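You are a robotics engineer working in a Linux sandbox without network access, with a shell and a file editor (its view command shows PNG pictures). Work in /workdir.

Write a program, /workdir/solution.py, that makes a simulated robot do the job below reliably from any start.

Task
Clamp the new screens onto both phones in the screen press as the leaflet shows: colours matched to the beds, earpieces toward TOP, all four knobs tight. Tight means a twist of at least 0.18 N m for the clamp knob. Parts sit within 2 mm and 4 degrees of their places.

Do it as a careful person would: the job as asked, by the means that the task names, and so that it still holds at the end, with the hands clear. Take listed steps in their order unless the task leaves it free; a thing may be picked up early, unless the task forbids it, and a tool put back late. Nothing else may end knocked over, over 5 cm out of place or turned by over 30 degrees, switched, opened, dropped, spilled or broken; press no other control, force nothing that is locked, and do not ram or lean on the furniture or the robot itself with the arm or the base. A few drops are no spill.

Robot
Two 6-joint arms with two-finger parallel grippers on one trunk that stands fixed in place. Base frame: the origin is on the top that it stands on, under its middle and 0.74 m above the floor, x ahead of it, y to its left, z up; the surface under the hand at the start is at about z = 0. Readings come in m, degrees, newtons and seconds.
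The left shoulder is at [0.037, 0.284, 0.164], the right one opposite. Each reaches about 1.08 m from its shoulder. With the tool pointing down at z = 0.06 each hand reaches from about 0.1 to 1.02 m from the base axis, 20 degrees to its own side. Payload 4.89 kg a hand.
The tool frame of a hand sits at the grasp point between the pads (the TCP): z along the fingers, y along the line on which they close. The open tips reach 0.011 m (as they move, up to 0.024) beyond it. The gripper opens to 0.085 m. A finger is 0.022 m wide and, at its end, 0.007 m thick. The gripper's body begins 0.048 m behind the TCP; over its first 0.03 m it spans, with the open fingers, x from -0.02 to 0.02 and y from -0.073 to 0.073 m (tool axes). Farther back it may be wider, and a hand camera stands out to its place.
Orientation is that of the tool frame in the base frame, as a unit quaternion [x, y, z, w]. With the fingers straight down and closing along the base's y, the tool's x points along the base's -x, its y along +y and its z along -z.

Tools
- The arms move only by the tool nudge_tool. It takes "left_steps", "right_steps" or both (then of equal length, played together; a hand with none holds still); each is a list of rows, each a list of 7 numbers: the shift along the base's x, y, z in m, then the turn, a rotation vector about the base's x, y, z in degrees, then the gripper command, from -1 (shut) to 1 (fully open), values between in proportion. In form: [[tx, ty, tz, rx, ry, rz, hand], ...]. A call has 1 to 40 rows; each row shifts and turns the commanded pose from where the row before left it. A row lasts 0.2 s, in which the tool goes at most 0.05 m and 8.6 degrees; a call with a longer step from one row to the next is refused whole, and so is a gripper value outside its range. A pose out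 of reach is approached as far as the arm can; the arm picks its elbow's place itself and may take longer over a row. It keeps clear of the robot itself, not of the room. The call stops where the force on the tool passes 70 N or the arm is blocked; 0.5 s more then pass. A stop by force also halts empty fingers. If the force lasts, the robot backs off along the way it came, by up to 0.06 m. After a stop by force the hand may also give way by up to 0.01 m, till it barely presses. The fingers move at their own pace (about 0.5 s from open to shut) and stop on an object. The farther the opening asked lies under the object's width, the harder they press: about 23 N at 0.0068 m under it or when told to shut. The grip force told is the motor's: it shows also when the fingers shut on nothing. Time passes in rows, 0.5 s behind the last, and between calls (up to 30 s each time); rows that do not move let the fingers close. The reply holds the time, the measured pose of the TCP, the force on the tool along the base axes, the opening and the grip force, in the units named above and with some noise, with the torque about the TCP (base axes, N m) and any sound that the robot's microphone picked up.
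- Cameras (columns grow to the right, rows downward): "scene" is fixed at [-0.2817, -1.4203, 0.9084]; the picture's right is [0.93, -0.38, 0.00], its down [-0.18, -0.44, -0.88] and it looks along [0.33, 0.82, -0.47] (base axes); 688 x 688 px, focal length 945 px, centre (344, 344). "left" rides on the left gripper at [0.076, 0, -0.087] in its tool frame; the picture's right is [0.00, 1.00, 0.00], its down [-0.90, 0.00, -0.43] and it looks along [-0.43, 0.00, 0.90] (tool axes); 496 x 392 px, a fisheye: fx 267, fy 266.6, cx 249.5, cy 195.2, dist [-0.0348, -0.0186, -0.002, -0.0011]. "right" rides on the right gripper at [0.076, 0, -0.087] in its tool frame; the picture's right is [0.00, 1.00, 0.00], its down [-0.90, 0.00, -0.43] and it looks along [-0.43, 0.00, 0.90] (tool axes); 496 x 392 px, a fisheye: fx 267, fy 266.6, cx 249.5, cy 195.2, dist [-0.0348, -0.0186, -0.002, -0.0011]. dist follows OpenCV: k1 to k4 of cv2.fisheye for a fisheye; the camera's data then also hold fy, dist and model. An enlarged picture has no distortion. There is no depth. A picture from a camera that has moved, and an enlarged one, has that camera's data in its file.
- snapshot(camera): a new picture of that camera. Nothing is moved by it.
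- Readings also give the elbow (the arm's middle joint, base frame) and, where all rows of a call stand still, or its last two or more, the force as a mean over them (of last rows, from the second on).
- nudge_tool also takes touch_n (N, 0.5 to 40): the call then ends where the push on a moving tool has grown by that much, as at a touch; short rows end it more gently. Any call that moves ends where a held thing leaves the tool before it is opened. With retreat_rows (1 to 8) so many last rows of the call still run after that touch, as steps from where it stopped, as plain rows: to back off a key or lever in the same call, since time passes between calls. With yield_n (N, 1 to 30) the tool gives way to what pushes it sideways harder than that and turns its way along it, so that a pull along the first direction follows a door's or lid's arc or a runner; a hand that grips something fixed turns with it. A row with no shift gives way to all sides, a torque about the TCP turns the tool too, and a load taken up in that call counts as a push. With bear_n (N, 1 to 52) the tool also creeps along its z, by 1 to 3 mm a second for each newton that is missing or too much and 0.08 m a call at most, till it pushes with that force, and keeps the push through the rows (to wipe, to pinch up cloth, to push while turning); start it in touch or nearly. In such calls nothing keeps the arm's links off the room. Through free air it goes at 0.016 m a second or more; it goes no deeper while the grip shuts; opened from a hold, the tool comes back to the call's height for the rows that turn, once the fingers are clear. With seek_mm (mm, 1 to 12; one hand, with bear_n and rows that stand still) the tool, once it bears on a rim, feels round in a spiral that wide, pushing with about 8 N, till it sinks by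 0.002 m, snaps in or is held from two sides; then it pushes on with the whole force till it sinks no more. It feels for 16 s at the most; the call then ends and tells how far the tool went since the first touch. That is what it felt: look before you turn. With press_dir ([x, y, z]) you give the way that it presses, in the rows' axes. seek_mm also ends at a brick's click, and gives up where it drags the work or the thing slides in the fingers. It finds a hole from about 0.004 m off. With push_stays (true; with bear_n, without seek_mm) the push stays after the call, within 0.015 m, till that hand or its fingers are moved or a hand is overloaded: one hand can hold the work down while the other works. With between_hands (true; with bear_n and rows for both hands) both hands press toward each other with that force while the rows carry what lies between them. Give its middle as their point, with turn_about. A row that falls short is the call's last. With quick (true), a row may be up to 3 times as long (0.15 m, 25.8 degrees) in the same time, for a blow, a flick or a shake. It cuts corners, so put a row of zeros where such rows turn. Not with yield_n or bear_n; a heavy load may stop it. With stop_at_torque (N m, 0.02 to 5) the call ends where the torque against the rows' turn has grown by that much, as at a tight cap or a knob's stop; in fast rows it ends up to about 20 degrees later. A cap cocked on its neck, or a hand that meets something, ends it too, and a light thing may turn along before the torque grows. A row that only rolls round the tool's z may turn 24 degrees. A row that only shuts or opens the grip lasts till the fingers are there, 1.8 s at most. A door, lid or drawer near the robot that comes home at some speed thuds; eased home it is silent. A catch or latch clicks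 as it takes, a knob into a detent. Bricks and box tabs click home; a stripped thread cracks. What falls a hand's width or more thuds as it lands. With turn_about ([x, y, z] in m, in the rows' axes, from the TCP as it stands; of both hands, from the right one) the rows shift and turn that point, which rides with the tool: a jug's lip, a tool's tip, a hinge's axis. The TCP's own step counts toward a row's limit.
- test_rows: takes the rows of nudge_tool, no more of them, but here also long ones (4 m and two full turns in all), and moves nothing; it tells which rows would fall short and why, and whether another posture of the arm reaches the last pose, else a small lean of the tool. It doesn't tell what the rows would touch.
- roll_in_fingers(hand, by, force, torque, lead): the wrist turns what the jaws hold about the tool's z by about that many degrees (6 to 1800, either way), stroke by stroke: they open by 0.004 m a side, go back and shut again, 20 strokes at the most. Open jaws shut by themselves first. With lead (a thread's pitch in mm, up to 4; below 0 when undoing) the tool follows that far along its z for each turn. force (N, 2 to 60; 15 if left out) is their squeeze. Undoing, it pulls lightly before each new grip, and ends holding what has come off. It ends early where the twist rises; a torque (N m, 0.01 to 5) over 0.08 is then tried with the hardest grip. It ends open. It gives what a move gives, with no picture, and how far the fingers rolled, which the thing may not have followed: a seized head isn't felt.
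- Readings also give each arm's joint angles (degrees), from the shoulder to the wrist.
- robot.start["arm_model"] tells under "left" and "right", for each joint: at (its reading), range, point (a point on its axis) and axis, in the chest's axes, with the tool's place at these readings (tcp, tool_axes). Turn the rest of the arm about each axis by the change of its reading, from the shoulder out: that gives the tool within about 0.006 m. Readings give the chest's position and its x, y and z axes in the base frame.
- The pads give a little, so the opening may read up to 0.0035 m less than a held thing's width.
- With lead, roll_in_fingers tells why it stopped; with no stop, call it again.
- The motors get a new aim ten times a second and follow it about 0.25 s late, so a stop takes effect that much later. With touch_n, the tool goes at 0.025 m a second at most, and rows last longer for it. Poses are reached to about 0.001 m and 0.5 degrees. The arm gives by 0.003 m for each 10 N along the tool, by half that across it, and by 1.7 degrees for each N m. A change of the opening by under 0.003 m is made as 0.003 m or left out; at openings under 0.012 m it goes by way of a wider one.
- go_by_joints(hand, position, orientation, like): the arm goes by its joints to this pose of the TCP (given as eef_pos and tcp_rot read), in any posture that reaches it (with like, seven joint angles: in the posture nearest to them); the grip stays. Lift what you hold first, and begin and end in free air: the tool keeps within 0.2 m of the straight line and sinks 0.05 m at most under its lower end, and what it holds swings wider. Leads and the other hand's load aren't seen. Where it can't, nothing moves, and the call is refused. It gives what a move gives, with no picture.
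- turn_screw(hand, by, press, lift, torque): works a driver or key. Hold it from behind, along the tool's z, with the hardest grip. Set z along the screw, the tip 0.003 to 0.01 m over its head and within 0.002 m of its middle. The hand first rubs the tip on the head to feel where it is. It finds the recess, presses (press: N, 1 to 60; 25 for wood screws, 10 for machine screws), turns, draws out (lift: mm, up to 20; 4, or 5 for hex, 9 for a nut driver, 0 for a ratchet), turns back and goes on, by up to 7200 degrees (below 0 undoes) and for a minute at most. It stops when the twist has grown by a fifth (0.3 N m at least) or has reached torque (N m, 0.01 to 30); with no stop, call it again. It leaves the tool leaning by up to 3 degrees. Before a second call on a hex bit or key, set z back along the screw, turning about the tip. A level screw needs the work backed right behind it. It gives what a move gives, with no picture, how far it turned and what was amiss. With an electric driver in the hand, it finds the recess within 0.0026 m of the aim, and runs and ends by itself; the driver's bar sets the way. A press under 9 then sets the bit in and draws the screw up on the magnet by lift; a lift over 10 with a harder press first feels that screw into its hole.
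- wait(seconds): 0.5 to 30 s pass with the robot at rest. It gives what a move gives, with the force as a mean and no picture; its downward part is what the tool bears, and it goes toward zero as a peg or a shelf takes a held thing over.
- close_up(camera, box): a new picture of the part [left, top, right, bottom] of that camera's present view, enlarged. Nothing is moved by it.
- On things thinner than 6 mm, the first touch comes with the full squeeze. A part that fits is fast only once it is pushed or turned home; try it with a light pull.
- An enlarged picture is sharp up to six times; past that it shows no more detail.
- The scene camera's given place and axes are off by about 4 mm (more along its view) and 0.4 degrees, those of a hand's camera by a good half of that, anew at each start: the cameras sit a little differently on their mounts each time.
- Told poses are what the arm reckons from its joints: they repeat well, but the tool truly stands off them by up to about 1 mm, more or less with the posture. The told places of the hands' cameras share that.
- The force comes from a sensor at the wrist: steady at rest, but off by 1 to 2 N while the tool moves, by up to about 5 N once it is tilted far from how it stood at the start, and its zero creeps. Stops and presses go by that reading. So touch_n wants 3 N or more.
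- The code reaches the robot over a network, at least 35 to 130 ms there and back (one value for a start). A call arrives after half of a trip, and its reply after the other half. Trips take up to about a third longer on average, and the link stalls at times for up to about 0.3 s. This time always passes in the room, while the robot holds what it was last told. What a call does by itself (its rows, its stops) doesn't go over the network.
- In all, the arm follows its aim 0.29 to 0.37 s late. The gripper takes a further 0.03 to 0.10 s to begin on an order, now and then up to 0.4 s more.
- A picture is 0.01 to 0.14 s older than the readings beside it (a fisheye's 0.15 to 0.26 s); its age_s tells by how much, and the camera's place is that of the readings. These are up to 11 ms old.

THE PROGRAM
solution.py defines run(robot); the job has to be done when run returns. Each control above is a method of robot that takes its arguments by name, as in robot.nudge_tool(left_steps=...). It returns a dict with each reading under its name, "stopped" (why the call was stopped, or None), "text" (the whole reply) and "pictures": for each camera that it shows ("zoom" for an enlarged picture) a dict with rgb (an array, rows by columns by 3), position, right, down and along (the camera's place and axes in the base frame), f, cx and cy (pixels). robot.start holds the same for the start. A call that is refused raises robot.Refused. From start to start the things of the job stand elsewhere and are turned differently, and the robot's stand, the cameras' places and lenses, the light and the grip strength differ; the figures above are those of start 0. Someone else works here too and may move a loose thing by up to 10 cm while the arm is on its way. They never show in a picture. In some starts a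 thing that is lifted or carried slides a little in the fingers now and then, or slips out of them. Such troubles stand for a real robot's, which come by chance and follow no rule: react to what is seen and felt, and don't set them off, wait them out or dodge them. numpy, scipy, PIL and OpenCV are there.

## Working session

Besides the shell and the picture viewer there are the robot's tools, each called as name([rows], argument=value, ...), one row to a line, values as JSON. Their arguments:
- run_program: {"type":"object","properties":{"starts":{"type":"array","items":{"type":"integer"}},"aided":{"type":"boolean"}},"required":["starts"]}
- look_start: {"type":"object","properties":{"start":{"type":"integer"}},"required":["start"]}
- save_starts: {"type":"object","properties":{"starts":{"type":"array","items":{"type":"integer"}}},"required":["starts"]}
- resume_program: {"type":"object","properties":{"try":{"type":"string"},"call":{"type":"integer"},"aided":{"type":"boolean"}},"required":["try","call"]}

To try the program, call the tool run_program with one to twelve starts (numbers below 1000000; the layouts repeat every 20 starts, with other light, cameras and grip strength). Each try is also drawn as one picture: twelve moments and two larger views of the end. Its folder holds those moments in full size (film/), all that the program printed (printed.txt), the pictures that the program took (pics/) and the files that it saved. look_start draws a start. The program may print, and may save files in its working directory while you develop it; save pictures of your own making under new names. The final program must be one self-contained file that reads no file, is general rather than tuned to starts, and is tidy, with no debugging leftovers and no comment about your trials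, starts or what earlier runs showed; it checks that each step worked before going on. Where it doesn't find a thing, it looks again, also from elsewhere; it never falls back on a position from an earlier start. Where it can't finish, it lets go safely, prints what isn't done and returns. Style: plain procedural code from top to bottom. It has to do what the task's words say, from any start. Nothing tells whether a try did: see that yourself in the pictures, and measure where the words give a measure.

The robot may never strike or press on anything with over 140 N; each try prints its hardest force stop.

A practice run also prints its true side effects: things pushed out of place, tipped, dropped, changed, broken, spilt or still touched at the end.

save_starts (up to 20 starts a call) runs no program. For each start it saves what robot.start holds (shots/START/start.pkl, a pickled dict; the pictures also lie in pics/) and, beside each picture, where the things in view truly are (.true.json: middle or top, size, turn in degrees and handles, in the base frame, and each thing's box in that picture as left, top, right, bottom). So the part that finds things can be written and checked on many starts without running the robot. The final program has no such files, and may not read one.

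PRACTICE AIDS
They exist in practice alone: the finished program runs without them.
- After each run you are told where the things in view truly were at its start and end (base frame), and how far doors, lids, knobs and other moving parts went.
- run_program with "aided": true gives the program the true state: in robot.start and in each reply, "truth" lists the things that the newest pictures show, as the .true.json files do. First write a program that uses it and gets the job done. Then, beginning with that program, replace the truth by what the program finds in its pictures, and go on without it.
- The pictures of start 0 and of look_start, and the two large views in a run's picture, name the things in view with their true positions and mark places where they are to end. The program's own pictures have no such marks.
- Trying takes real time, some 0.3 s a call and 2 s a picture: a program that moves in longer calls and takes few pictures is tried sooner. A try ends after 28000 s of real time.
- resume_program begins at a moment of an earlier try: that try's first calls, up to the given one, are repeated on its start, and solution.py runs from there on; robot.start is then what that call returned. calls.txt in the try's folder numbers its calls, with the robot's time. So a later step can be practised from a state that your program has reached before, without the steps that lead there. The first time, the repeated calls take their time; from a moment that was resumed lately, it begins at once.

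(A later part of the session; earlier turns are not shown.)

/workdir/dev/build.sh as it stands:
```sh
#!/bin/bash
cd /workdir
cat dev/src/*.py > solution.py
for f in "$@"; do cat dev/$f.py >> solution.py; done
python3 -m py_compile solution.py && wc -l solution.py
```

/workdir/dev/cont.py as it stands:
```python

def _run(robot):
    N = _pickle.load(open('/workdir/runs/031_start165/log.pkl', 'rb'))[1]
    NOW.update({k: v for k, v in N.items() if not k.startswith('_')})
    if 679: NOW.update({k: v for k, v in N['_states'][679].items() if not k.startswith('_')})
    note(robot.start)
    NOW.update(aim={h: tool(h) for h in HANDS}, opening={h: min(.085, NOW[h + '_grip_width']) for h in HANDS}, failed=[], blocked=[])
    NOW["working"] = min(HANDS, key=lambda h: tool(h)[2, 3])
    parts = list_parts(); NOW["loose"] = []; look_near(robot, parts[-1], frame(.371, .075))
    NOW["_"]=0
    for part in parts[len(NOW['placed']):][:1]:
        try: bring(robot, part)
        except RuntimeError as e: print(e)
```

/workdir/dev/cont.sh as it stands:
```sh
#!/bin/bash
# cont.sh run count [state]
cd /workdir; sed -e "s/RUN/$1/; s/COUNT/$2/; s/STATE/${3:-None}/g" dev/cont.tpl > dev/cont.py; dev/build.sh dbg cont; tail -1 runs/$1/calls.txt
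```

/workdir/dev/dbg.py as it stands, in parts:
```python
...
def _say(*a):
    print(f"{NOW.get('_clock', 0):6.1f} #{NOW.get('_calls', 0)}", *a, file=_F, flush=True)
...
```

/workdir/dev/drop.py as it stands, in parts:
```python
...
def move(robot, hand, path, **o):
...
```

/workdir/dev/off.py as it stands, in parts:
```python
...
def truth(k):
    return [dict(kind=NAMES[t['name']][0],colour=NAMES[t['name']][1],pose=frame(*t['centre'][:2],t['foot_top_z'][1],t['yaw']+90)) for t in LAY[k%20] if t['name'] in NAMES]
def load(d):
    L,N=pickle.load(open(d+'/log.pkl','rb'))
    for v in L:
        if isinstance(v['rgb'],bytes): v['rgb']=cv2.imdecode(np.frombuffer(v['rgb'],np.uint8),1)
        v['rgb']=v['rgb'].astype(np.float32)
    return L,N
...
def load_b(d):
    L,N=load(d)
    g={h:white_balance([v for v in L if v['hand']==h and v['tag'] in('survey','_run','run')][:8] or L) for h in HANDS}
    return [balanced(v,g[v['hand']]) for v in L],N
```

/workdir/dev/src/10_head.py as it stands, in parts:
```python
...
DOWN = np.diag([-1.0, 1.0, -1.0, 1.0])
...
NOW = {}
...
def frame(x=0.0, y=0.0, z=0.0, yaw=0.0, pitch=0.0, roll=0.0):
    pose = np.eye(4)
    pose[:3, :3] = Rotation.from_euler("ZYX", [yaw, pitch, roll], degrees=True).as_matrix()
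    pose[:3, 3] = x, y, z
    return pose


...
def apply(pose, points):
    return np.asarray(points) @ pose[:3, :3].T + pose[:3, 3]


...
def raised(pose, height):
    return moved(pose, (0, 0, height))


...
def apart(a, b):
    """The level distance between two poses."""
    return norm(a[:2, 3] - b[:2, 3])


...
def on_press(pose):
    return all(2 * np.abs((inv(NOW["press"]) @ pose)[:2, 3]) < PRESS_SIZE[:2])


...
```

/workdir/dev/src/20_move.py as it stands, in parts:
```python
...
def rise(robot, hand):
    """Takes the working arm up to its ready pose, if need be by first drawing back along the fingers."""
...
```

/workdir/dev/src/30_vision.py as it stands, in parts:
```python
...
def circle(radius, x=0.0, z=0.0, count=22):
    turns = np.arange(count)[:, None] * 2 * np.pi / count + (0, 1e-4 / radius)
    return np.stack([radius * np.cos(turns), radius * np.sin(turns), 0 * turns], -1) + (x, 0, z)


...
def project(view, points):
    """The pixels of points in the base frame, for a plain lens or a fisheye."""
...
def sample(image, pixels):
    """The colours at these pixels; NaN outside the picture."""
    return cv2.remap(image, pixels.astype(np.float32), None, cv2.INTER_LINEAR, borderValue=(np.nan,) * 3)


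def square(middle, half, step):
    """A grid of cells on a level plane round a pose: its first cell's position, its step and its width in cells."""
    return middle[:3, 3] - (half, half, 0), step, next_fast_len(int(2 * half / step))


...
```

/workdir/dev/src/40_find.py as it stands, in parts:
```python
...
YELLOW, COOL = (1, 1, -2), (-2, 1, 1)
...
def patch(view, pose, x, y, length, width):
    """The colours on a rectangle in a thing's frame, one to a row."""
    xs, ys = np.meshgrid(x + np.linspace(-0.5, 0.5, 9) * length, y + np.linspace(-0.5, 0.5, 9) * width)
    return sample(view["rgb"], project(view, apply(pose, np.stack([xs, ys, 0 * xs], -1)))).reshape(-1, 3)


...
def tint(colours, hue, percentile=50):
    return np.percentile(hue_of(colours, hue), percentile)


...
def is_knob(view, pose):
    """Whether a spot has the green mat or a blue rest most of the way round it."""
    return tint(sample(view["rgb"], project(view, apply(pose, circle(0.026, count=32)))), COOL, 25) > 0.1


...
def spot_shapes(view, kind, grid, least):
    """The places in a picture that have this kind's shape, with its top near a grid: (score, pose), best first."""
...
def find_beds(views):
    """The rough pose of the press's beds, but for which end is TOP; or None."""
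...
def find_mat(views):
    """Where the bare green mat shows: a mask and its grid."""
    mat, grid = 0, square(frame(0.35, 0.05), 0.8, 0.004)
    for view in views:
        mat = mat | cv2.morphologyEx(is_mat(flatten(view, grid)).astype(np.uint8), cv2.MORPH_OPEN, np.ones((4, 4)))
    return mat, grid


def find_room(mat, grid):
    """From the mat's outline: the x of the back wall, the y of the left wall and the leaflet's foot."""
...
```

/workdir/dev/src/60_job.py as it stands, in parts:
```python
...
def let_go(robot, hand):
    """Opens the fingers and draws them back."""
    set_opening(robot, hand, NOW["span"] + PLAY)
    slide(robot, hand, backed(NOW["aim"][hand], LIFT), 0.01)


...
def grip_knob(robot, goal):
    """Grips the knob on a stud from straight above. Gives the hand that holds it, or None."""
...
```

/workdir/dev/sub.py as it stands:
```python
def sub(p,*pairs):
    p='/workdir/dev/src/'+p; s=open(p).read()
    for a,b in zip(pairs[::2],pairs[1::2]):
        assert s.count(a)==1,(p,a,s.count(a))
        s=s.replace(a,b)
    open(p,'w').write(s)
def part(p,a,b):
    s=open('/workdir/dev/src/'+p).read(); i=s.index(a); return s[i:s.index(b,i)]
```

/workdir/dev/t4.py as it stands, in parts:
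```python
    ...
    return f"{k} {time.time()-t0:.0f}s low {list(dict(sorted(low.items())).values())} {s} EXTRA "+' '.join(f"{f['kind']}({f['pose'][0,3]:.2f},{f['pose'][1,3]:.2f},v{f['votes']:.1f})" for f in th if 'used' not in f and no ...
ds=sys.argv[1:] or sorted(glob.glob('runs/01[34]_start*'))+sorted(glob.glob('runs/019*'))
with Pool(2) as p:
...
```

```bash
cd /workdir; cat > dev/t42.py <<'E'
from off import *
from multiprocessing import Pool
def one(d):
    k=int(d.split('start')[1]); L,N=load_b(d); T=truth(k)
    if k>=100: L=L[:next(i for i,v in enumerate(L) if v['tag']!='survey')]
    for v in L: v['aim']=frame(*(v['tool']@DOWN@frame(0.095))[:2,3])
    NOW['press']=find_beds(L); back,left,lf=find_room(*find_mat(L))
    K=[t['pose'] for t in T if t['kind']=='knob']+([frame(.154,-.326)] if k%20==7 else [])
    out=[]
    for v in L:
        for s,p in spot_shapes(v,'knob',square(raised(v['aim'],0.014),0.36,0.003),0.6):
            x,y=(inv(lf)@p)[:2,3]
            if on_press(p) or (x>0 and abs(y)<.21): continue
            c=sample(v['rgb'], project(v, apply(p, circle(0.026, count=32))))
            f=patch(v,p,0,0,0.013,0.013)
            if tint(c,COOL,30)>0.1:
                out.append([k,*p[:2,3],min(apart(p,q) for q in K)<0.02,s,tint(c,COOL,10),tint(c,COOL,25),tint(c,COOL,30),tint(f,YELLOW),tint(f,COOL,90),tint(f,COOL,50),np.median(f)/np.nanmedian(c),np.percentile(f.mean(1),90)/np.nanmedian(c)])
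    return out
ds=sorted(glob.glob('runs/01[34]_start*'))+sorted(glob.glob('runs/019*'))
with Pool(2) as p: A=np.array(sum(p.map(one,ds),[]),float)
np.save('/tmp/A.npy',A)
names='s r10 r25 r30 yel c90 c50 dark d90'.split()
for t in (1,0):
    B=A[(A[:,3]==t)&(A[:,6]>0.1)]; print(t,len(B))
    for i,n in enumerate(names): print(' ',n,np.nanpercentile(B[:,4+i],[0,1,5,25,50,75,95,99,100]))
E
python3 dev/t42.py
```

```text
1 940
  s [0.6   0.822 0.956 1.    1.    1.    1.    1.    1.   ]
  r10 [-0.016  0.027  0.159  0.175  0.183  0.189  0.194  0.198  0.204]
  r25 [0.1   0.162 0.169 0.18  0.187 0.192 0.196 0.2   0.207]
  r30 [0.108 0.163 0.17  0.181 0.188 0.193 0.197 0.201 0.207]
  yel [-0.021 -0.018 -0.012 -0.006 -0.001  0.005  0.011  0.017  0.025]
  c90 [-0.018 -0.015 -0.011 -0.004  0.002  0.008  0.025  0.059  0.197]
  c50 [-0.032 -0.026 -0.02  -0.014 -0.01  -0.005  0.003  0.013  0.07 ]
  dark [0.449 0.475 0.496 0.559 0.647 0.776 0.907 1.046 1.2  ]
  d90 [0.467 0.491 0.511 0.576 0.666 0.793 0.928 1.12  1.277]
0 4089
  s [0.6   0.605 0.605 0.605 0.605 0.665 0.845 0.866 1.   ]
  r10 [-0.488 -0.39  -0.278 -0.197 -0.132 -0.064  0.01   0.056  0.269]
  r25 [0.101 0.115 0.142 0.163 0.176 0.184 0.19  0.197 0.312]
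  r30 [0.104 0.143 0.157 0.175 0.182 0.187 0.192 0.198 0.314]
  yel [-0.125  0.084  0.12   0.166  0.207  0.277  0.56   0.602  0.624]
  c90 [-0.406 -0.368 -0.317  0.02   0.064  0.087  0.112  0.171  0.199]
  c50 [-0.484 -0.458 -0.417 -0.234 -0.177 -0.118 -0.024  0.017  0.093]
  dark [0.368 0.414 0.443 0.5   0.571 0.666 1.321 1.596 2.237]
  d90 [0.5   0.848 0.898 0.969 1.023 1.101 1.382 1.64  2.388]
```

```bash
cd /workdir; python3 - <<'E'
import sys; sys.path.insert(0,'dev')
from sub import *
sub('40_find.py','''"""Whether a spot has the green mat or a blue rest most of the way round it."""
    return tint(sample(view["rgb"], project(view, apply(pose, circle(0.026, count=32)))), COOL, 25) > 0.1''','''"""Whether a spot is grey, with the green mat or a blue rest most of the way round it."""
    around = sample(view["rgb"], project(view, apply(pose, circle(0.026, count=32))))
    return abs(tint(patch(view, pose, 0, 0, 0.013, 0.013), YELLOW)) < 0.06 and tint(around, COOL, 30) > 0.1''')
E
(time timeout 550 python3 dev/t4.py) 2>&1 | cut -c1-200; timeout 400 python3 dev/t8.py | cut -c1-250
```

```text
20 6s low [4.1, 5.7, 1.8, 6.7, 5.9, 3.5]  EXTRA knob(0.03,0.03,v0.8) knob(0.03,-0.02,v0.8) | leaf [12.  9.  0.  0.] 0.754 0.746
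21 6s low [1.5, 4.7, 2.5, 6.5, 6.2, 3.4]  EXTRA knob(0.03,0.03,v0.8) knob(0.03,-0.02,v0.5) | leaf [8. 8. 0. 0.] 0.750 0.750
22 6s low [2.1, 7.4, 2.7, 9.3, 5.9, 3.2]  EXTRA knob(0.03,-0.03,v1.1) knob(0.03,0.03,v0.8) | leaf [6. 7. 0. 1.] 0.750 0.646
23 6s low [2.1, 2.0, 5.2, 8.7, 6.3, 2.3]  EXTRA knob(0.03,0.03,v0.6) knob(0.05,-0.27,v0.5) knob(0.04,-0.03,v0.5) | leaf [5. 3. 0. 0.] 0.650 0.594
24 6s low [2.7, 5.0, 4.5, 7.2, 5.7, 3.9]  EXTRA screen(0.35,-0.73,v0.9) knob(0.03,-0.03,v0.8) knob(0.03,0.03,v0.8) plate(0.24,-0.17,v0.5) | leaf [4. 3. 0. 1.] 0.698 0.702
25 6s low [3.1, 4.2, 2.4, 7.3, 5.7, 3.5]  EXTRA screen(0.34,-0.73,v0.6) plate(0.75,0.34,v0.5) | leaf [ 7.  4.  0. -0.] 0.702 0.698
26 6s low [1.7, 4.6, 2.0, 6.4, 5.4, 3.6]  EXTRA knob(0.03,-0.02,v0.9) knob(0.03,0.02,v0.8) plate(0.27,-0.13,v0.5) | leaf [8. 6. 0. 0.] 0.754 0.750
27 6s low [3.5, 4.3, 2.8, 8.8, 5.7, 3.3]  EXTRA knob(0.15,-0.33,v8.0) knob(0.03,-0.02,v0.9) knob(0.03,0.03,v0.8) | leaf [10. -2.  0. -1.] 0.754 0.650
28 6s low [2.3, 5.8, 1.9, 7.2, 6.1, 4.5]  EXTRA knob(0.03,-0.02,v1.0) knob(0.03,0.03,v0.8) | leaf [0. 0. 0. 0.] 0.754 0.758
29 6s low [4.2, 5.8, 5.7, 9.8, 6.6, 1.6]  EXTRA knob(0.03,-0.03,v0.9) knob(0.03,0.03,v0.8) body(0.19,0.13,v0.4) | leaf [3. 0. 0. 0.] 0.698 0.594
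30 5s low [0.8, 3.9, 3.0, 7.3, 5.0, 4.2]  EXTRA knob(0.25,-0.07,v1.9) | leaf [7. 5. 0. 0.] 0.742 0.738
31 5s low [0.8, 4.5, 3.0, 6.5, 4.6, 2.9]  EXTRA  | leaf [6. 4. 0. 0.] 0.746 0.742
32 5s low [1.4, 3.8, 0.6, 8.5, 5.3, 2.1]  EXTRA knob(0.18,-0.12,v0.4) | leaf [ 3.  8.  0. -0.] 0.598 0.642
33 5s low [1.0, 4.3, 4.0, 7.1, 4.2, 4.1]  EXTRA knob(0.21,-0.05,v1.4) | leaf [ 9.  5.  0. -0.] 0.750 0.738
34 5s low [2.1, 6.5, 3.0, 7.3, 5.1, 3.9]  EXTRA knob(0.32,-0.07,v2.4) knob(0.32,-0.03,v0.9) | leaf [6. 2. 0. 0.] 0.746 0.742
35 5s low [0.4, 6.3, 2.0, 6.5, 4.7, 2.8]  EXTRA knob(0.30,-0.06,v1.3) knob(0.30,-0.02,v0.5) | leaf [8. 2. 0. 0.] 0.746 0.746
36 5s low [2.2, 5.2, 1.0, 6.7, 4.3, 2.9]  EXTRA knob(0.27,-0.05,v0.9) knob(0.71,-0.28,v0.4) | leaf [ 7.  3.  0. -0.] 0.750 0.746
37 5s low [2.4, 5.6, 2.0, 6.1, 4.6, 3.0]  EXTRA knob(0.32,-0.07,v1.1) | leaf [9. 6. 0. 0.] 0.746 0.738
38 5s low [0.9, 6.2, 5.0, 8.8, 5.6, 3.7]  EXTRA knob(0.26,-0.09,v2.1) knob(0.26,-0.06,v1.0) | leaf [ 7.  2.  0. -0.] 0.698 0.690
39 5s low [1.0, 3.2, 3.0, 6.3, 3.2, 1.9]  EXTRA  | leaf [6. 3. 0. 1.] 0.742 0.546
101 5s low [1.2, 5.7, 4.0, 6.5, 4.6, 2.0]  EXTRA  | leaf [7. 0. 0. 0.] 0.746 0.750
103 5s low [1.5, 2.5, 5.0, 6.8, 2.9, 1.0]  EXTRA knob(0.15,-0.16,v0.8) knob(0.15,-0.20,v0.7) | leaf [5. 7. 0. 0.] 0.650 0.594
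106 5s low [1.6, 6.1, 3.0, 7.0, 4.8, 2.9]  EXTRA  | leaf [8. 2. 0. 1.] 0.746 0.742
112 6s low [1.3, 3.4, 0.9, 8.6, 5.2, 1.9]  EXTRA knob(0.09,-0.24,v1.2) | leaf [ 7.  8.  0. -0.] 0.606 0.646

real	1m14.183s
user	2m19.817s
sys	0m4.794s
0  r r r r r r l l l(bar 0 -90) r l l l l 1s
1  r r r r r r l l l(bar 15 2) r l l l r 1s
2  l l r r r r r r l r r l r l 1s
3  r r r l l l l l l r(bar 15 2) l r l l(knob 15 2) 4s
4  l l r r r r l l l l r l r r 1s
5  l l r r r r l l l r l(knob 15 2) l r l 1s
6  l l l(screen 15 -3) l l l l l l(bar 30 4) l l l l r 1s
7  r r r r r r r r l r r r l 1s
8  r r r r r r l l l l l(knob 15 1) l r l 1s
9  l l r l l l l l l(bar 15 2) l l r r r 1s
10  r r r r r r l l l(bar 30 -4) r l l l r 1s
11  r r r r r r l l l r l l l r 1s
12  r r r l l l l l l(bar 15 2) l l(knob 15 2) l l(knob 30 7) l 1s
13  l l l(screen 15 -3) l l l l l l r r l l l 1s
14  r r r r r r l l l l l l r l 1s
15  r r r r l l l l l l l l l r 1s
16  r r r r r r l l l l l l l r 1s
17  r r r r r r l l l l l r r l 1s
18  r r r r r r l l l l l l l r 1s
19  l l l l l l l r l r r r r l(knob 15 1) 3s
```

```bash
cd /workdir; python3 - <<'E'
import numpy as np
np.set_printoptions(precision=2,suppress=True,linewidth=200)
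A=np.load('/tmp/A.npy')
for t in (1,0):
    B=A[(A[:,3]==t)&(A[:,7]>0.1)&(abs(A[:,8])<0.06)]; print(t,len(B))
    for i,n in enumerate('s r10 r25 r30 yel c90 c50 dark d90'.split()): print(' ',n,np.nanpercentile(B[:,4+i],[0,1,5,25,50,75,95,99,100]))
B=A[(A[:,3]==0)&(A[:,7]>0.1)&(abs(A[:,8])<0.06)&(A[:,4]>.75)]; print(B[:40])
B=A[(A[:,3]==0)&(A[:,6]>0.1)&(abs(A[:,8])<0.06)]; print(B[:40])
E
```

```text
1 941
  s [0.6  0.8  0.96 1.   1.   1.   1.   1.   1.  ]
  r10 [-0.02  0.02  0.16  0.17  0.18  0.19  0.19  0.2   0.2 ]
  r25 [0.02 0.16 0.17 0.18 0.19 0.19 0.2  0.2  0.21]
  r30 [0.11 0.16 0.17 0.18 0.19 0.19 0.2  0.2  0.21]
  yel [-0.02 -0.02 -0.01 -0.01 -0.    0.    0.01  0.02  0.03]
  c90 [-0.02 -0.01 -0.01 -0.    0.    0.01  0.02  0.06  0.2 ]
  c50 [-0.03 -0.03 -0.02 -0.01 -0.01 -0.01  0.    0.01  0.07]
  dark [0.45 0.48 0.5  0.56 0.65 0.78 0.91 1.05 1.2 ]
  d90 [0.47 0.49 0.51 0.58 0.67 0.79 0.93 1.12 1.28]
0 151
  s [0.61 0.61 0.63 0.71 0.72 0.75 0.81 0.87 0.97]
  r10 [-0.16 -0.09 -0.01  0.    0.02  0.03  0.04  0.07  0.27]
  r25 [0.02 0.03 0.05 0.07 0.08 0.09 0.11 0.13 0.31]
  r30 [0.1  0.1  0.1  0.11 0.12 0.13 0.15 0.17 0.31]
  yel [-0.05 -0.03 -0.01  0.01  0.02  0.02  0.04  0.05  0.05]
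  c90 [-0.02  0.01  0.02  0.04  0.05  0.08  0.11  0.14  0.2 ]
  c50 [-0.07 -0.05 -0.02 -0.01  0.01  0.03  0.04  0.06  0.07]
  dark [0.53 0.53 0.56 0.65 1.   1.06 1.17 1.53 2.62]
  d90 [0.59 0.74 0.81 0.9  1.05 1.15 1.31 1.74 2.76]
[[ 21.    -0.01  -0.51   0.     0.78   0.05   0.08   0.11  -0.     0.08   0.06   0.89   0.94]
 [ 23.     0.07  -0.27   0.     0.89   0.01   0.09   0.1   -0.03   0.03   0.01   0.87   0.91]
 [ 23.     0.05  -0.27   0.     0.84   0.     0.09   0.11  -0.03   0.04   0.02   0.86   0.89]
 [ 23.     0.03   0.03   0.     0.79   0.01   0.07   0.11   0.02   0.02   0.02   1.16   1.21]
 [ 26.    -0.01  -0.51   0.     0.76   0.05   0.08   0.11  -0.01   0.07   0.06   0.89   0.9 ]
 [ 30.     0.26  -0.06   0.     0.79   0.     0.1    0.12   0.03   0.08  -0.02   0.54   0.88]
 [ 30.     0.25  -0.07   0.     0.78  -0.01   0.05   0.11   0.01   0.07  -0.01   0.64   0.91]
 [ 30.     0.26  -0.06   0.     0.76   0.     0.07   0.1    0.02   0.07  -0.01   0.63   0.85]
 [ 30.     0.25  -0.07   0.     0.84   0.     0.06   0.12   0.04   0.08  -0.02   0.6    0.89]
 [ 30.     0.26  -0.06   0.     0.78   0.01   0.08   0.11   0.05   0.05  -0.03   0.61   0.86]
 [ 31.     0.29  -0.08   0.     0.76   0.     0.08   0.11   0.02   0.07  -0.02   0.7    0.92]
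 [ 33.     0.21  -0.05   0.     0.77  -0.02   0.07   0.12  -0.01   0.07  -0.     0.72   0.9 ]
 [ 33.     0.21  -0.04   0.     0.8   -0.     0.08   0.12   0.03   0.11  -0.01   0.56   0.82]
 [ 34.     0.31  -0.07   0.     0.77   0.     0.09   0.12   0.01   0.09  -0.01   0.69   1.04]
 [ 34.     0.32  -0.07   0.     0.79   0.     0.12   0.14   0.03   0.11  -0.02   0.57   0.83]
 [ 34.     0.32  -0.07   0.     0.77   0.     0.1    0.12   0.04   0.09  -0.01   0.6    0.91]
 [ 34.     0.32  -0.07   0.     0.82  -0.     0.1    0.14   0.01   0.12  -0.01   0.61   0.84]
 [ 34.     0.31  -0.07   0.     0.78  -0.     0.11   0.11   0.     0.08  -0.01   0.69   0.95]
 [ 35.     0.29  -0.06   0.     0.76  -0.     0.09   0.11   0.03   0.08  -0.01   0.55   0.91]
 [ 35.     0.3   -0.06   0.     0.78  -0.01   0.07   0.11   0.01   0.08  -0.01   0.64   0.85]
 [ 35.     0.3   -0.06   0.     0.75  -0.     0.05   0.12   0.01   0.1   -0.01   0.65   0.92]
 [ 36.     0.71  -0.28   0.     0.81   0.01   0.09   0.11   0.     0.02   0.     0.96   1.05]
 [ 36.     0.71  -0.28   0.     0.81   0.01   0.1    0.11   0.     0.02   0.     1.13   1.18]
 [ 36.     0.27  -0.05   0.     0.82  -0.01   0.07   0.1    0.03   0.08  -0.02   0.54   0.76]
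 [ 36.     0.27  -0.05   0.     0.79  -0.01   0.1    0.12   0.04   0.07  -0.02   0.61   0.89]
 [ 37.     0.32  -0.07   0.     0.79  -0.01   0.08   0.11   0.04   0.07  -0.02   0.53   0.77]
 [ 37.     0.32  -0.07   0.     0.78  -0.01   0.09   0.11   0.02   0.09  -0.01   0.63   0.83]
 [ 37.     0.32  -0.07   0.     0.76  -0.01   0.07   0.11   0.03   0.07  -0.01   0.59   0.78]
 [ 38.     0.25  -0.09   0.     0.79   0.03   0.11   0.11   0.01   0.08  -0.01   0.69   0.92]
 [ 38.     0.26  -0.09   0.     0.76   0.02   0.1    0.12   0.01   0.1   -0.01   0.66   0.86]
 [ 38.     0.26  -0.09   0.     0.85   0.01   0.09   0.13   0.03   0.09  -0.02   0.58   0.86]
 [ 38.     0.26  -0.09   0.     0.77   0.02   0.06   0.1    0.     0.08  -0.01   0.69   0.9 ]
 [ 39.     0.28  -0.3    0.     0.77  -0.     0.1    0.11   0.04   0.09  -0.01   0.55   0.9 ]
 [101.     0.72  -0.28   0.     0.79   0.01   0.08   0.11  -0.     0.03   0.02   1.28   1.35]
 [103.     0.15  -0.2    0.     0.78   0.02   0.09   0.1    0.02   0.04  -0.01   0.61   0.91]
 [103.     0.14  -0.2    0.     0.76  -0.03   0.09   0.12   0.02   0.13  -0.     0.58   0.84]
 [112.     0.09  -0.24   0.     0.97   0.04   0.13   0.14  -0.05   0.04   0.04   0.78   0.85]]
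[[ 26.     0.03  -0.02   0.     0.73   0.03   0.12   0.15   0.01   0.05   0.03   1.     1.03]
 [ 27.     0.61  -0.74   0.     0.68   0.09   0.1    0.1   -0.     0.09   0.07   0.98   1.02]
 [ 28.     0.26  -0.53   0.     0.67   0.27   0.31   0.31   0.03   0.04  -0.02   1.77   1.92]
 [ 30.     0.26  -0.06   0.     0.79   0.     0.1    0.12   0.03   0.08  -0.02   0.54   0.88]
 [ 33.     0.21  -0.02   0.     0.72  -0.01   0.1    0.11  -0.01   0.06  -0.     0.78   1.11]
 [ 34.     0.31  -0.04   0.     0.67  -0.02   0.11   0.13   0.04   0.09  -0.04   0.63   0.9 ]
 [ 34.     0.31  -0.04   0.     0.62   0.     0.11   0.14   0.02   0.14  -0.01   0.62   0.9 ]
 [ 34.     0.32  -0.07   0.     0.79   0.     0.12   0.14   0.03   0.11  -0.02   0.57   0.83]
 [ 34.     0.32  -0.07   0.     0.77   0.     0.1    0.12   0.04   0.09  -0.01   0.6    0.91]
 [ 34.     0.31  -0.07   0.     0.78  -0.     0.11   0.11   0.     0.08  -0.01   0.69   0.95]
 [ 35.     0.29  -0.02   0.     0.66  -0.     0.11   0.12   0.03   0.08  -0.03   0.66   0.99]
 [ 35.     0.02  -0.03   0.     0.72   0.03   0.11   0.17   0.01   0.05   0.04   1.02   1.12]
 [ 38.     0.26  -0.1    0.     0.67   0.01   0.1    0.11   0.05   0.06  -0.01   0.56   0.86]
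 [ 38.     0.25  -0.09   0.     0.79   0.03   0.11   0.11   0.01   0.08  -0.01   0.69   0.92]
 [103.     0.16  -0.16   0.     0.63   0.02   0.12   0.12  -0.     0.05   0.     0.64   0.91]
 [103.     0.15  -0.16   0.     0.66   0.     0.13   0.15   0.01   0.05  -0.     0.64   0.91]
 [112.     0.09  -0.24   0.     0.97   0.04   0.13   0.14  -0.05   0.04   0.04   0.78   0.85]
 [112.     0.08  -0.23   0.     0.73   0.04   0.11   0.14  -0.03   0.04   0.04   0.71   0.78]]
```

```bash
cd /workdir; sed -i 's/tint(around, COOL, 30) > 0.1/tint(around, COOL, 22) > 0.1/' dev/src/40_find.py; (time timeout 550 python3 dev/t4.py) 2>&1 | cut -c1-200; dev/cont.sh 026_start160 1
```

```text
20 6s low [4.1, 5.7, 1.8, 6.7, 5.9, 3.5]  EXTRA  | leaf [12.  9.  0.  0.] 0.754 0.746
21 6s low [1.5, 4.7, 2.5, 6.5, 6.2, 3.4]  EXTRA  | leaf [8. 8. 0. 0.] 0.750 0.750
22 7s low [2.1, 7.4, 2.7, 9.3, 5.9, 3.2]  EXTRA  | leaf [6. 7. 0. 1.] 0.750 0.646
23 6s low [2.1, 2.0, 5.2, 8.7, 6.3, 2.3]  EXTRA  | leaf [5. 3. 0. 0.] 0.650 0.594
24 6s low [2.7, 5.0, 4.5, 7.2, 5.7, 3.9]  EXTRA screen(0.35,-0.73,v0.9) plate(0.24,-0.17,v0.5) | leaf [4. 3. 0. 1.] 0.698 0.702
25 6s low [3.1, 4.2, 2.4, 7.3, 5.7, 3.5]  EXTRA screen(0.34,-0.73,v0.6) plate(0.75,0.34,v0.5) | leaf [ 7.  4.  0. -0.] 0.702 0.698
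26 6s low [1.7, 4.6, 2.0, 6.4, 5.4, 3.6]  EXTRA plate(0.27,-0.13,v0.5) | leaf [8. 6. 0. 0.] 0.754 0.750
27 6s low [3.5, 4.3, 2.8, 8.8, 5.7, 3.3]  EXTRA knob(0.15,-0.33,v8.0) | leaf [10. -2.  0. -1.] 0.754 0.650
28 6s low [2.3, 5.8, 1.9, 7.2, 6.1, 4.5]  EXTRA  | leaf [0. 0. 0. 0.] 0.754 0.758
29 7s low [4.2, 5.8, 5.7, 9.8, 6.6, 1.6]  EXTRA body(0.19,0.13,v0.4) | leaf [3. 0. 0. 0.] 0.698 0.594
30 8s low [0.8, 3.9, 3.0, 7.3, 5.0, 4.2]  EXTRA  | leaf [7. 5. 0. 0.] 0.742 0.738
31 6s low [0.8, 4.5, 3.0, 6.5, 4.6, 2.9]  EXTRA  | leaf [6. 4. 0. 0.] 0.746 0.742
32 8s low [1.4, 3.8, 0.6, 8.5, 5.3, 2.1]  EXTRA  | leaf [ 3.  8.  0. -0.] 0.598 0.642
33 8s low [1.0, 4.3, 4.0, 7.1, 4.2, 4.1]  EXTRA  | leaf [ 9.  5.  0. -0.] 0.750 0.738
34 8s low [2.1, 6.5, 3.0, 7.3, 5.1, 3.9]  EXTRA  | leaf [6. 2. 0. 0.] 0.746 0.742
35 6s low [0.4, 6.3, 2.0, 6.5, 4.7, 2.8]  EXTRA  | leaf [8. 2. 0. 0.] 0.746 0.746
36 8s low [2.2, 5.2, 1.0, 6.7, 4.3, 2.9]  EXTRA  | leaf [ 7.  3.  0. -0.] 0.750 0.746
37 6s low [2.4, 5.6, 2.0, 6.1, 4.6, 3.0]  EXTRA  | leaf [9. 6. 0. 0.] 0.746 0.738
38 8s low [0.9, 6.2, 5.0, 8.8, 5.6, 3.7]  EXTRA  | leaf [ 7.  2.  0. -0.] 0.698 0.690
39 6s low [1.0, 3.2, 3.0, 6.3, 3.2, 1.9]  EXTRA  | leaf [6. 3. 0. 1.] 0.742 0.546
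101 6s low [1.2, 5.7, 4.0, 6.5, 4.6, 2.0]  EXTRA  | leaf [7. 0. 0. 0.] 0.746 0.750
103 8s low [1.5, 2.5, 5.0, 6.8, 2.9, 1.0]  EXTRA  | leaf [5. 7. 0. 0.] 0.650 0.594
106 7s low [1.6, 6.1, 3.0, 7.0, 4.8, 2.9]  EXTRA  | leaf [8. 2. 0. 1.] 0.746 0.742
112 6s low [1.3, 3.4, 0.9, 8.6, 5.2, 1.9]  EXTRA knob(0.09,-0.24,v0.9) | leaf [ 7.  8.  0. -0.] 0.606 0.646

real	1m31.030s
user	2m50.606s
sys	0m5.964s
1473 solution.py
728 1072.6 s nudge_tool
```

resume_program(try="026_start160", call=728, aided=true)

```text
start 160: the program ran to its end; ended at 1351 s after 195 calls; force stops 0; side effects: none; picture: runs/036_start160/film.png
truly, at the start (base frame, m): white phone body middle [0.212, 0.332, 0.015], turned -94.0 degrees; white phone screen middle [0.218, 0.42, 0.012], turned -94.0 degrees; rubber pad middle [0.368, 0.321, 0.013], turned -94.0 degrees; pressure plate middle [0.374, 0.409, 0.014], turned -94.0 degrees; clamp bar middle [0.396, 0.247, 0.005], turned 91.0 degrees; black phone body middle [0.272, -0.048, 0.015], turned -89.0 degrees; black phone screen middle [0.273, -0.136, 0.012], turned -89.0 degrees; rubber pad middle [0.428, -0.047, 0.013], turned -89.0 degrees; pressure plate middle [0.429, -0.135, 0.014], turned -89.0 degrees; clamp bar middle [0.386, -0.395, 0.005], turned -95.0 degrees; clamp knob middle [0.276, 0.567, 0.01], turned 129.0 degrees; clamp knob middle [0.431, 0.551, 0.01], turned 156.0 degrees; clamp knob middle [0.422, -0.258, 0.01], turned -114.0 degrees; clamp knob middle [0.358, -0.315, 0.01], turned -109.0 degrees; press leaflet middle [0.63, 0.08, 0.133], turned -91.0 degrees; ribbed screen rest middle [0.35, -0.092, 0.006], turned -89.0 degrees
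truly, at the end (base frame, m): white phone body middle [0.368, 0.181, 0.02], turned -90.0 degrees; white phone screen middle [0.368, 0.181, 0.025], turned -90.0 degrees; rubber pad middle [0.368, 0.181, 0.028], turned -90.0 degrees; pressure plate middle [0.368, 0.181, 0.033], turned -90.0 degrees; clamp bar middle [0.396, 0.247, 0.005], turned 91.0 degrees; black phone body middle [0.368, 0.089, 0.02], turned -90.0 degrees; black phone screen middle [0.368, 0.089, 0.025], turned -90.0 degrees; rubber pad middle [0.368, 0.089, 0.028], turned -90.0 degrees; pressure plate middle [0.368, 0.089, 0.033], turned -90.0 degrees; clamp bar middle [0.386, -0.395, 0.005], turned -95.0 degrees; clamp knob middle [0.276, 0.567, 0.01], turned 129.0 degrees; clamp knob middle [0.431, 0.551, 0.01], turned 156.0 degrees; clamp knob middle [0.422, -0.258, 0.01], turned -114.0 degrees; clamp knob middle [0.358, -0.315, 0.01], turned -109.0 degrees; ribbed screen rest middle [0.351, -0.092, 0.006], turned -90.0 degrees; press leaflet middle [0.63, 0.08, 0.133], turned -91.0 degrees
```

```bash
cd /workdir; ls runs | tail -30; tail -30 runs/025_start153/dbg.txt | cut -c1-330; tail -3 runs/025_start153/calls.txt; grep -n "torque" dev/exp*.py | head
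```

```text
024_start126
024_start132
024_start2
024_start3
024_start4
024_start5
024_start6
024_start7
024_start8
025_start140
025_start143
025_start150
025_start153
025_start159
026_start160
026_start162
026_start164
027_start160
028_start160
029_start164
030_start162
031_start165
031_start167
031_start168
031_start171
032_start165
033_start165
034_start165
035_start165
036_start160
1708.8 #752     roll_in_fingers {'hand': 'left', 'by': 180, 'force': 60, 'torque': 0.27, 'lead': 1.0} [0.2844, 0.0892, 0.0793] 0.0416 [0.6, 0.2, 0.6] fingers rolled: 180.0 | strokes: 2 | 
1728.0 #762     nudge_tool {'touch_n': 5} [0.4519, 0.0886, 0.0793] 0.0416 [0.1, -0.2, 0.7] 
1737.7 #764     roll_in_fingers {'hand': 'left', 'by': 180, 'force': 60, 'torque': 0.27, 'lead': 1.0} [0.4519, 0.0887, 0.079] 0.0416 [0.1, -0.2, -0.1] fingers rolled: 180.0 | strokes: 2 | 
1751.8 #770     nudge_tool {'touch_n': 5} [0.284, 0.1809, 0.0795] 0.0416 [0.1, -0.2, 0.7] 
1775.0 #772     roll_in_fingers {'hand': 'left', 'by': 180, 'force': 60, 'torque': 0.27, 'lead': 1.0} [0.2845, 0.183, 0.084] 0.0413 [0.2, -0.1, 0.2] fingers rolled: 180.0 | strokes: 4 | 
1790.7 #779     nudge_tool {'touch_n': 5} [0.4521, 0.1809, 0.0791] 0.0413 [0.6, 0.3, 0.7] 
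1808.7 #781     roll_in_fingers {'hand': 'left', 'by': 180, 'force': 60, 'torque': 0.27, 'lead': 1.0} [0.4521, 0.181, 0.079] 0.0422 [0.0, 0.5, 0.0] fingers rolled: 51.0 | strokes: 2 | stopped: the twist at the wrist rose to the torque asked for | 
1821.9 #789     nudge_tool {'touch_n': 5} [0.2839, 0.0894, 0.0797] 0.0397 [0.5, 0.5, 0.2] 
1838.0 #791     roll_in_fingers {'hand': 'left', 'by': 180, 'force': 60, 'torque': 0.27, 'lead': 1.0} [0.2834, 0.0885, 0.0797] 0.0416 [0.3, 0.3, 0.3] fingers rolled: 41.0 | strokes: 2 | stopped: the twist at the wrist rose to the torque asked for | 
1853.4 #801     nudge_tool {'touch_n': 5} [0.452, 0.0887, 0.0792] 0.0416 [0.5, -0.1, 0.3] 
1869.5 #803     roll_in_fingers {'hand': 'left', 'by': 180, 'force': 60, 'torque': 0.27, 'lead': 1.0} [0.452, 0.0889, 0.0793] 0.0416 [0.4, 0.1, 0.5] fingers rolled: 16.0 | strokes: 2 | stopped: the twist at the wrist rose to the torque asked for | 
1885.2 #813     nudge_tool {'touch_n': 5} [0.2846, 0.1813, 0.0788] 0.0416 [0.3, 0.3, 0.2] 
1900.8 #815     roll_in_fingers {'hand': 'left', 'by': 180, 'force': 60, 'torque': 0.27, 'lead': 1.0} [0.2846, 0.1811, 0.0789] 0.0416 [0.8, 0.4, 0.0] fingers rolled: 20.0 | strokes: 2 | stopped: the twist at the wrist rose to the torque asked for | 
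1916.0 #825     nudge_tool {'touch_n': 5} [0.4518, 0.1804, 0.0793] 0.0416 [0.6, 0.1, 0.3] 
1931.0 #827     roll_in_fingers {'hand': 'left', 'by': 180, 'force': 60, 'torque': 0.27, 'lead': 1.0} [0.4515, 0.1801, 0.0796] 0.0422 [0.3, 0.1, 0.0] fingers rolled: 0.0 | strokes: 2 | stopped: the twist at the wrist rose to the torque asked for | 
1946.9 #837     nudge_tool {'touch_n': 5} [0.2831, 0.089, 0.08] 0.0397 [0.0, 0.4, 0.5] 
1961.3 #839     roll_in_fingers {'hand': 'left', 'by': 180, 'force': 60, 'torque': 0.27, 'lead': 1.0} [0.2834, 0.0885, 0.0803] 0.0422 [0.0, 0.3, 0.2] fingers rolled: 8.0 | strokes: 2 | stopped: the twist at the wrist rose to the torque asked for | 
1971.5 #845     nudge_tool {'touch_n': 5} [0.4522, 0.0885, 0.079] 0.0397 [0.5, 0.2, 0.1] 
1985.7 #847     roll_in_fingers {'hand': 'left', 'by': 180, 'force': 60, 'torque': 0.27, 'lead': 1.0} [0.4519, 0.0887, 0.0792] 0.0416 [0.4, 0.5, 0.0] fingers rolled: 0.0 | strokes: 2 | stopped: the twist at the wrist rose to the torque asked for | 
2001.4 #857     nudge_tool {'touch_n': 5} [0.2836, 0.1812, 0.0794] 0.0416 [0.1, -0.1, 0.4] 
2016.6 #859     roll_in_fingers {'hand': 'left', 'by': 180, 'force': 60, 'torque': 0.27, 'lead': 1.0} [0.2841, 0.181, 0.0795] 0.0416 [0.4, 0.1, 0.5] fingers rolled: 20.0 | strokes: 2 | stopped: the twist at the wrist rose to the torque asked for | 
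2026.8 #865     nudge_tool {'touch_n': 5} [0.4518, 0.1804, 0.0791] 0.0416 [0.5, 0.7, 0.0] 
2042.0 #867     roll_in_fingers {'hand': 'left', 'by': 180, 'force': 60, 'torque': 0.27, 'lead': 1.0} [0.452, 0.1806, 0.0793] 0.0422 [0.2, 0.0, 0.1] fingers rolled: 0.0 | strokes: 2 | stopped: the twist at the wrist rose to the torque asked for | 
2052.5 #873     nudge_tool {'touch_n': 5} [0.2842, 0.0892, 0.0791] 0.0397 [0.1, 0.4, 0.5] 
2067.5 #875     roll_in_fingers {'hand': 'left', 'by': 180, 'force': 60, 'torque': 0.27, 'lead': 1.0} [0.2847, 0.0893, 0.0791] 0.0422 [0.3, 0.1, 0.2] fingers rolled: 0.0 | strokes: 2 | stopped: the twist at the wrist rose to the torque asked for | 
2083.1 #885     nudge_tool {'touch_n': 5} [0.4521, 0.0889, 0.0794] 0.0397 [0.4, 0.0, 0.0] 
2097.6 #887     roll_in_fingers {'hand': 'left', 'by': 180, 'force': 60, 'torque': 0.27, 'lead': 1.0} [0.4521, 0.0888, 0.0797] 0.0416 [-0.3, 0.4, 0.3] fingers rolled: 8.0 | strokes: 2 | stopped: the twist at the wrist rose to the torque asked for | 
2113.2 #897     nudge_tool {'touch_n': 5} [0.2841, 0.181, 0.079] 0.0416 [0.1, 0.4, 0.6] 
2128.8 #899     roll_in_fingers {'hand': 'left', 'by': 180, 'force': 60, 'torque': 0.27, 'lead': 1.0} [0.2838, 0.1807, 0.0791] 0.0416 [0.2, 0.5, 0.4] fingers rolled: 20.0 | strokes: 2 | stopped: the twist at the wrist rose to the torque asked for | 
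2136.9 #903 END tests 191 cpu 56
901 2131.9 s nudge_tool
902 2132.0 s test_rows
903 2136.9 s nudge_tool
dev/exp1.py:12:        return round(np.mean([note(robot.wait(seconds=0.5))[hand + '_ft_torque'][2] for _ in range(4)]), 3)
dev/exp1.py:13:    for knob, torques in zip(NOW['placed'][-4:], ((0.38,) * 9, (0.38,) * 3)):
dev/exp1.py:19:        for t in torques:
dev/exp1.py:20:            r = note(robot.roll_in_fingers(hand=hand, by=360, force=15, torque=t, lead=1.0))
dev/exp1.py:27:            tq.append((r[hand + '_ft_torque'][2], knobyaw(knob)[0]))
dev/exp4.py:11:        print(hand, NOW[hand + '_grip_force'], NOW[hand + '_grip_width'], NOW[hand + '_ft_torque'])
dev/exp4.py:15:            out.append(NOW[hand + '_ft_torque'][2])
dev/exp4.py:21:            r = note(robot.roll_in_fingers(hand=hand, by=90, force=force, torque=0.27, lead=PITCH))
```

```bash
cd /workdir; cat dev/exp4.py; for d in runs/02[2-6]_* runs/031_*; do echo $d $(grep -c "strokes: [4-9]" $d/dbg.txt) $(grep roll_in $d/dbg.txt | grep "'force': 60" | wc -l) $(tail -1 $d/calls.txt); done
```

```text
def _run(robot):
    N = _pickle.load(open('/workdir/runs/022_start123/log.pkl', 'rb'))[1]
    NOW.update({k: v for k, v in N.items() if not k.startswith('_')})
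    note(robot.start)
    NOW.update(aim={h: tool(h) for h in HANDS}, working='left', opening=dict(left=NOW['left_grip_width'], right=NOW['right_grip_width']))
    let_go(robot, 'left')
    knobs = list_parts()[-4:]
    for knob in knobs:
        hand = grip_knob(robot, knob['goal'])
        print(hand, NOW[hand + '_grip_force'], NOW[hand + '_grip_width'], NOW[hand + '_ft_torque'])
        out = []
        for i in range(10):
            move(robot, hand, [NOW['aim'][hand] @ frame(yaw=2 if i < 4 else 8)])
            out.append(NOW[hand + '_ft_torque'][2])
        print(out)
        let_go(robot, hand)
    for knob in knobs[:2]:
        for force in (15, 30, 60):
            hand = grip_knob(robot, knob['goal'])
            r = note(robot.roll_in_fingers(hand=hand, by=90, force=force, torque=0.27, lead=PITCH))
            print(force, r['text'].split('fingers rolled')[-1].replace('\n', ' | '))
            NOW["aim"][hand], NOW["opening"][hand] = tool(hand), NOW[hand + "_grip_width"]
            let_go(robot, hand)
runs/022_start121 0 0 863 1239.5 s nudge_tool
runs/022_start123 8 0 1627 3888.0 s nudge_tool
runs/022_start126 8 0 1127 2368.9 s nudge_tool
runs/022_start132 8 0 1331 2749.0 s nudge_tool
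runs/023_start123 1 2 1153 2503.0 s nudge_tool
runs/024_start0 0 2 3.9 s wait
runs/024_start1 0 2 4.0 s wait
runs/024_start123 0 2 4.0 s wait
runs/024_start126 0 2 3.9 s wait
runs/024_start132 0 2 4.0 s wait
runs/024_start2 0 2 3.8 s wait
runs/024_start3 0 2 3.9 s wait
runs/024_start4 0 2 3.9 s wait
runs/024_start5 0 2 4.2 s wait
runs/024_start6 0 2 3.9 s wait
runs/024_start7 0 2 4.2 s wait
runs/024_start8 0 2 4.0 s wait
runs/025_start140 0 0 798 1322.8 s nudge_tool
runs/025_start143 8 20 892 2220.5 s nudge_tool
runs/025_start150 8 21 901 2213.3 s nudge_tool
runs/025_start153 9 21 903 2136.9 s nudge_tool
runs/025_start159 8 21 993 2351.7 s nudge_tool
runs/026_start160 0 0 728 1072.6 s nudge_tool
runs/026_start162 0 0 1018 1874.4 s nudge_tool
runs/026_start164 0 0 866 1552.6 s nudge_tool
runs/031_start165 6 0 2124 4817.7 s nudge_tool
runs/031_start167 9 21 1310 2732.9 s nudge_tool
runs/031_start168 8 20 1424 3002.8 s nudge_tool
runs/031_start171 8 20 930 2238.4 s nudge_toolgrep: runs/024_start0/dbg.txt: No such file or directory
grep: runs/024_start0/dbg.txt: No such file or directory
grep: runs/024_start1/dbg.txt: No such file or directory
grep: runs/024_start1/dbg.txt: No such file or directory
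grep: runs/024_start123/dbg.txt: No such file or directory
grep: runs/024_start123/dbg.txt: No such file or directory
grep: runs/024_start126/dbg.txt: No such file or directory
grep: runs/024_start126/dbg.txt: No such file or directory
grep: runs/024_start132/dbg.txt: No such file or directory
grep: runs/024_start132/dbg.txt: No such file or directory
grep: runs/024_start2/dbg.txt: No such file or directory
grep: runs/024_start2/dbg.txt: No such file or directory
grep: runs/024_start3/dbg.txt: No such file or directory
grep: runs/024_start3/dbg.txt: No such file or directory
grep: runs/024_start4/dbg.txt: No such file or directory
grep: runs/024_start4/dbg.txt: No such file or directory
grep: runs/024_start5/dbg.txt: No such file or directory
grep: runs/024_start5/dbg.txt: No such file or directory
grep: runs/024_start6/dbg.txt: No such file or directory
grep: runs/024_start6/dbg.txt: No such file or directory
grep: runs/024_start7/dbg.txt: No such file or directory
grep: runs/024_start7/dbg.txt: No such file or directory
grep: runs/024_start8/dbg.txt: No such file or directory
grep: runs/024_start8/dbg.txt: No such file or directory
```

```bash
cd /workdir; cat > dev/meas.py <<'E'

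_job = _run
def _run(robot):
    _job(robot)
    if len(NOW['placed']) < 14: return
    for knob in NOW['placed'][-4:]:
        hand = grip_knob(robot, knob['goal'])
        out = [NOW[hand + '_ft_torque'][2]]
        for i in range(10):
            move(robot, hand, [NOW['aim'][hand] @ frame(yaw=2)])
            out.append(NOW[hand + '_ft_torque'][2])
        _say('TORQUE', NOW[hand + '_grip_force'], np.round(np.array(out) - out[0], 3).tolist())
        let_go(robot, hand)
    rise(robot, NOW['working'])
E
dev/build.sh dbg meas
```

```text
1475 solution.py
```

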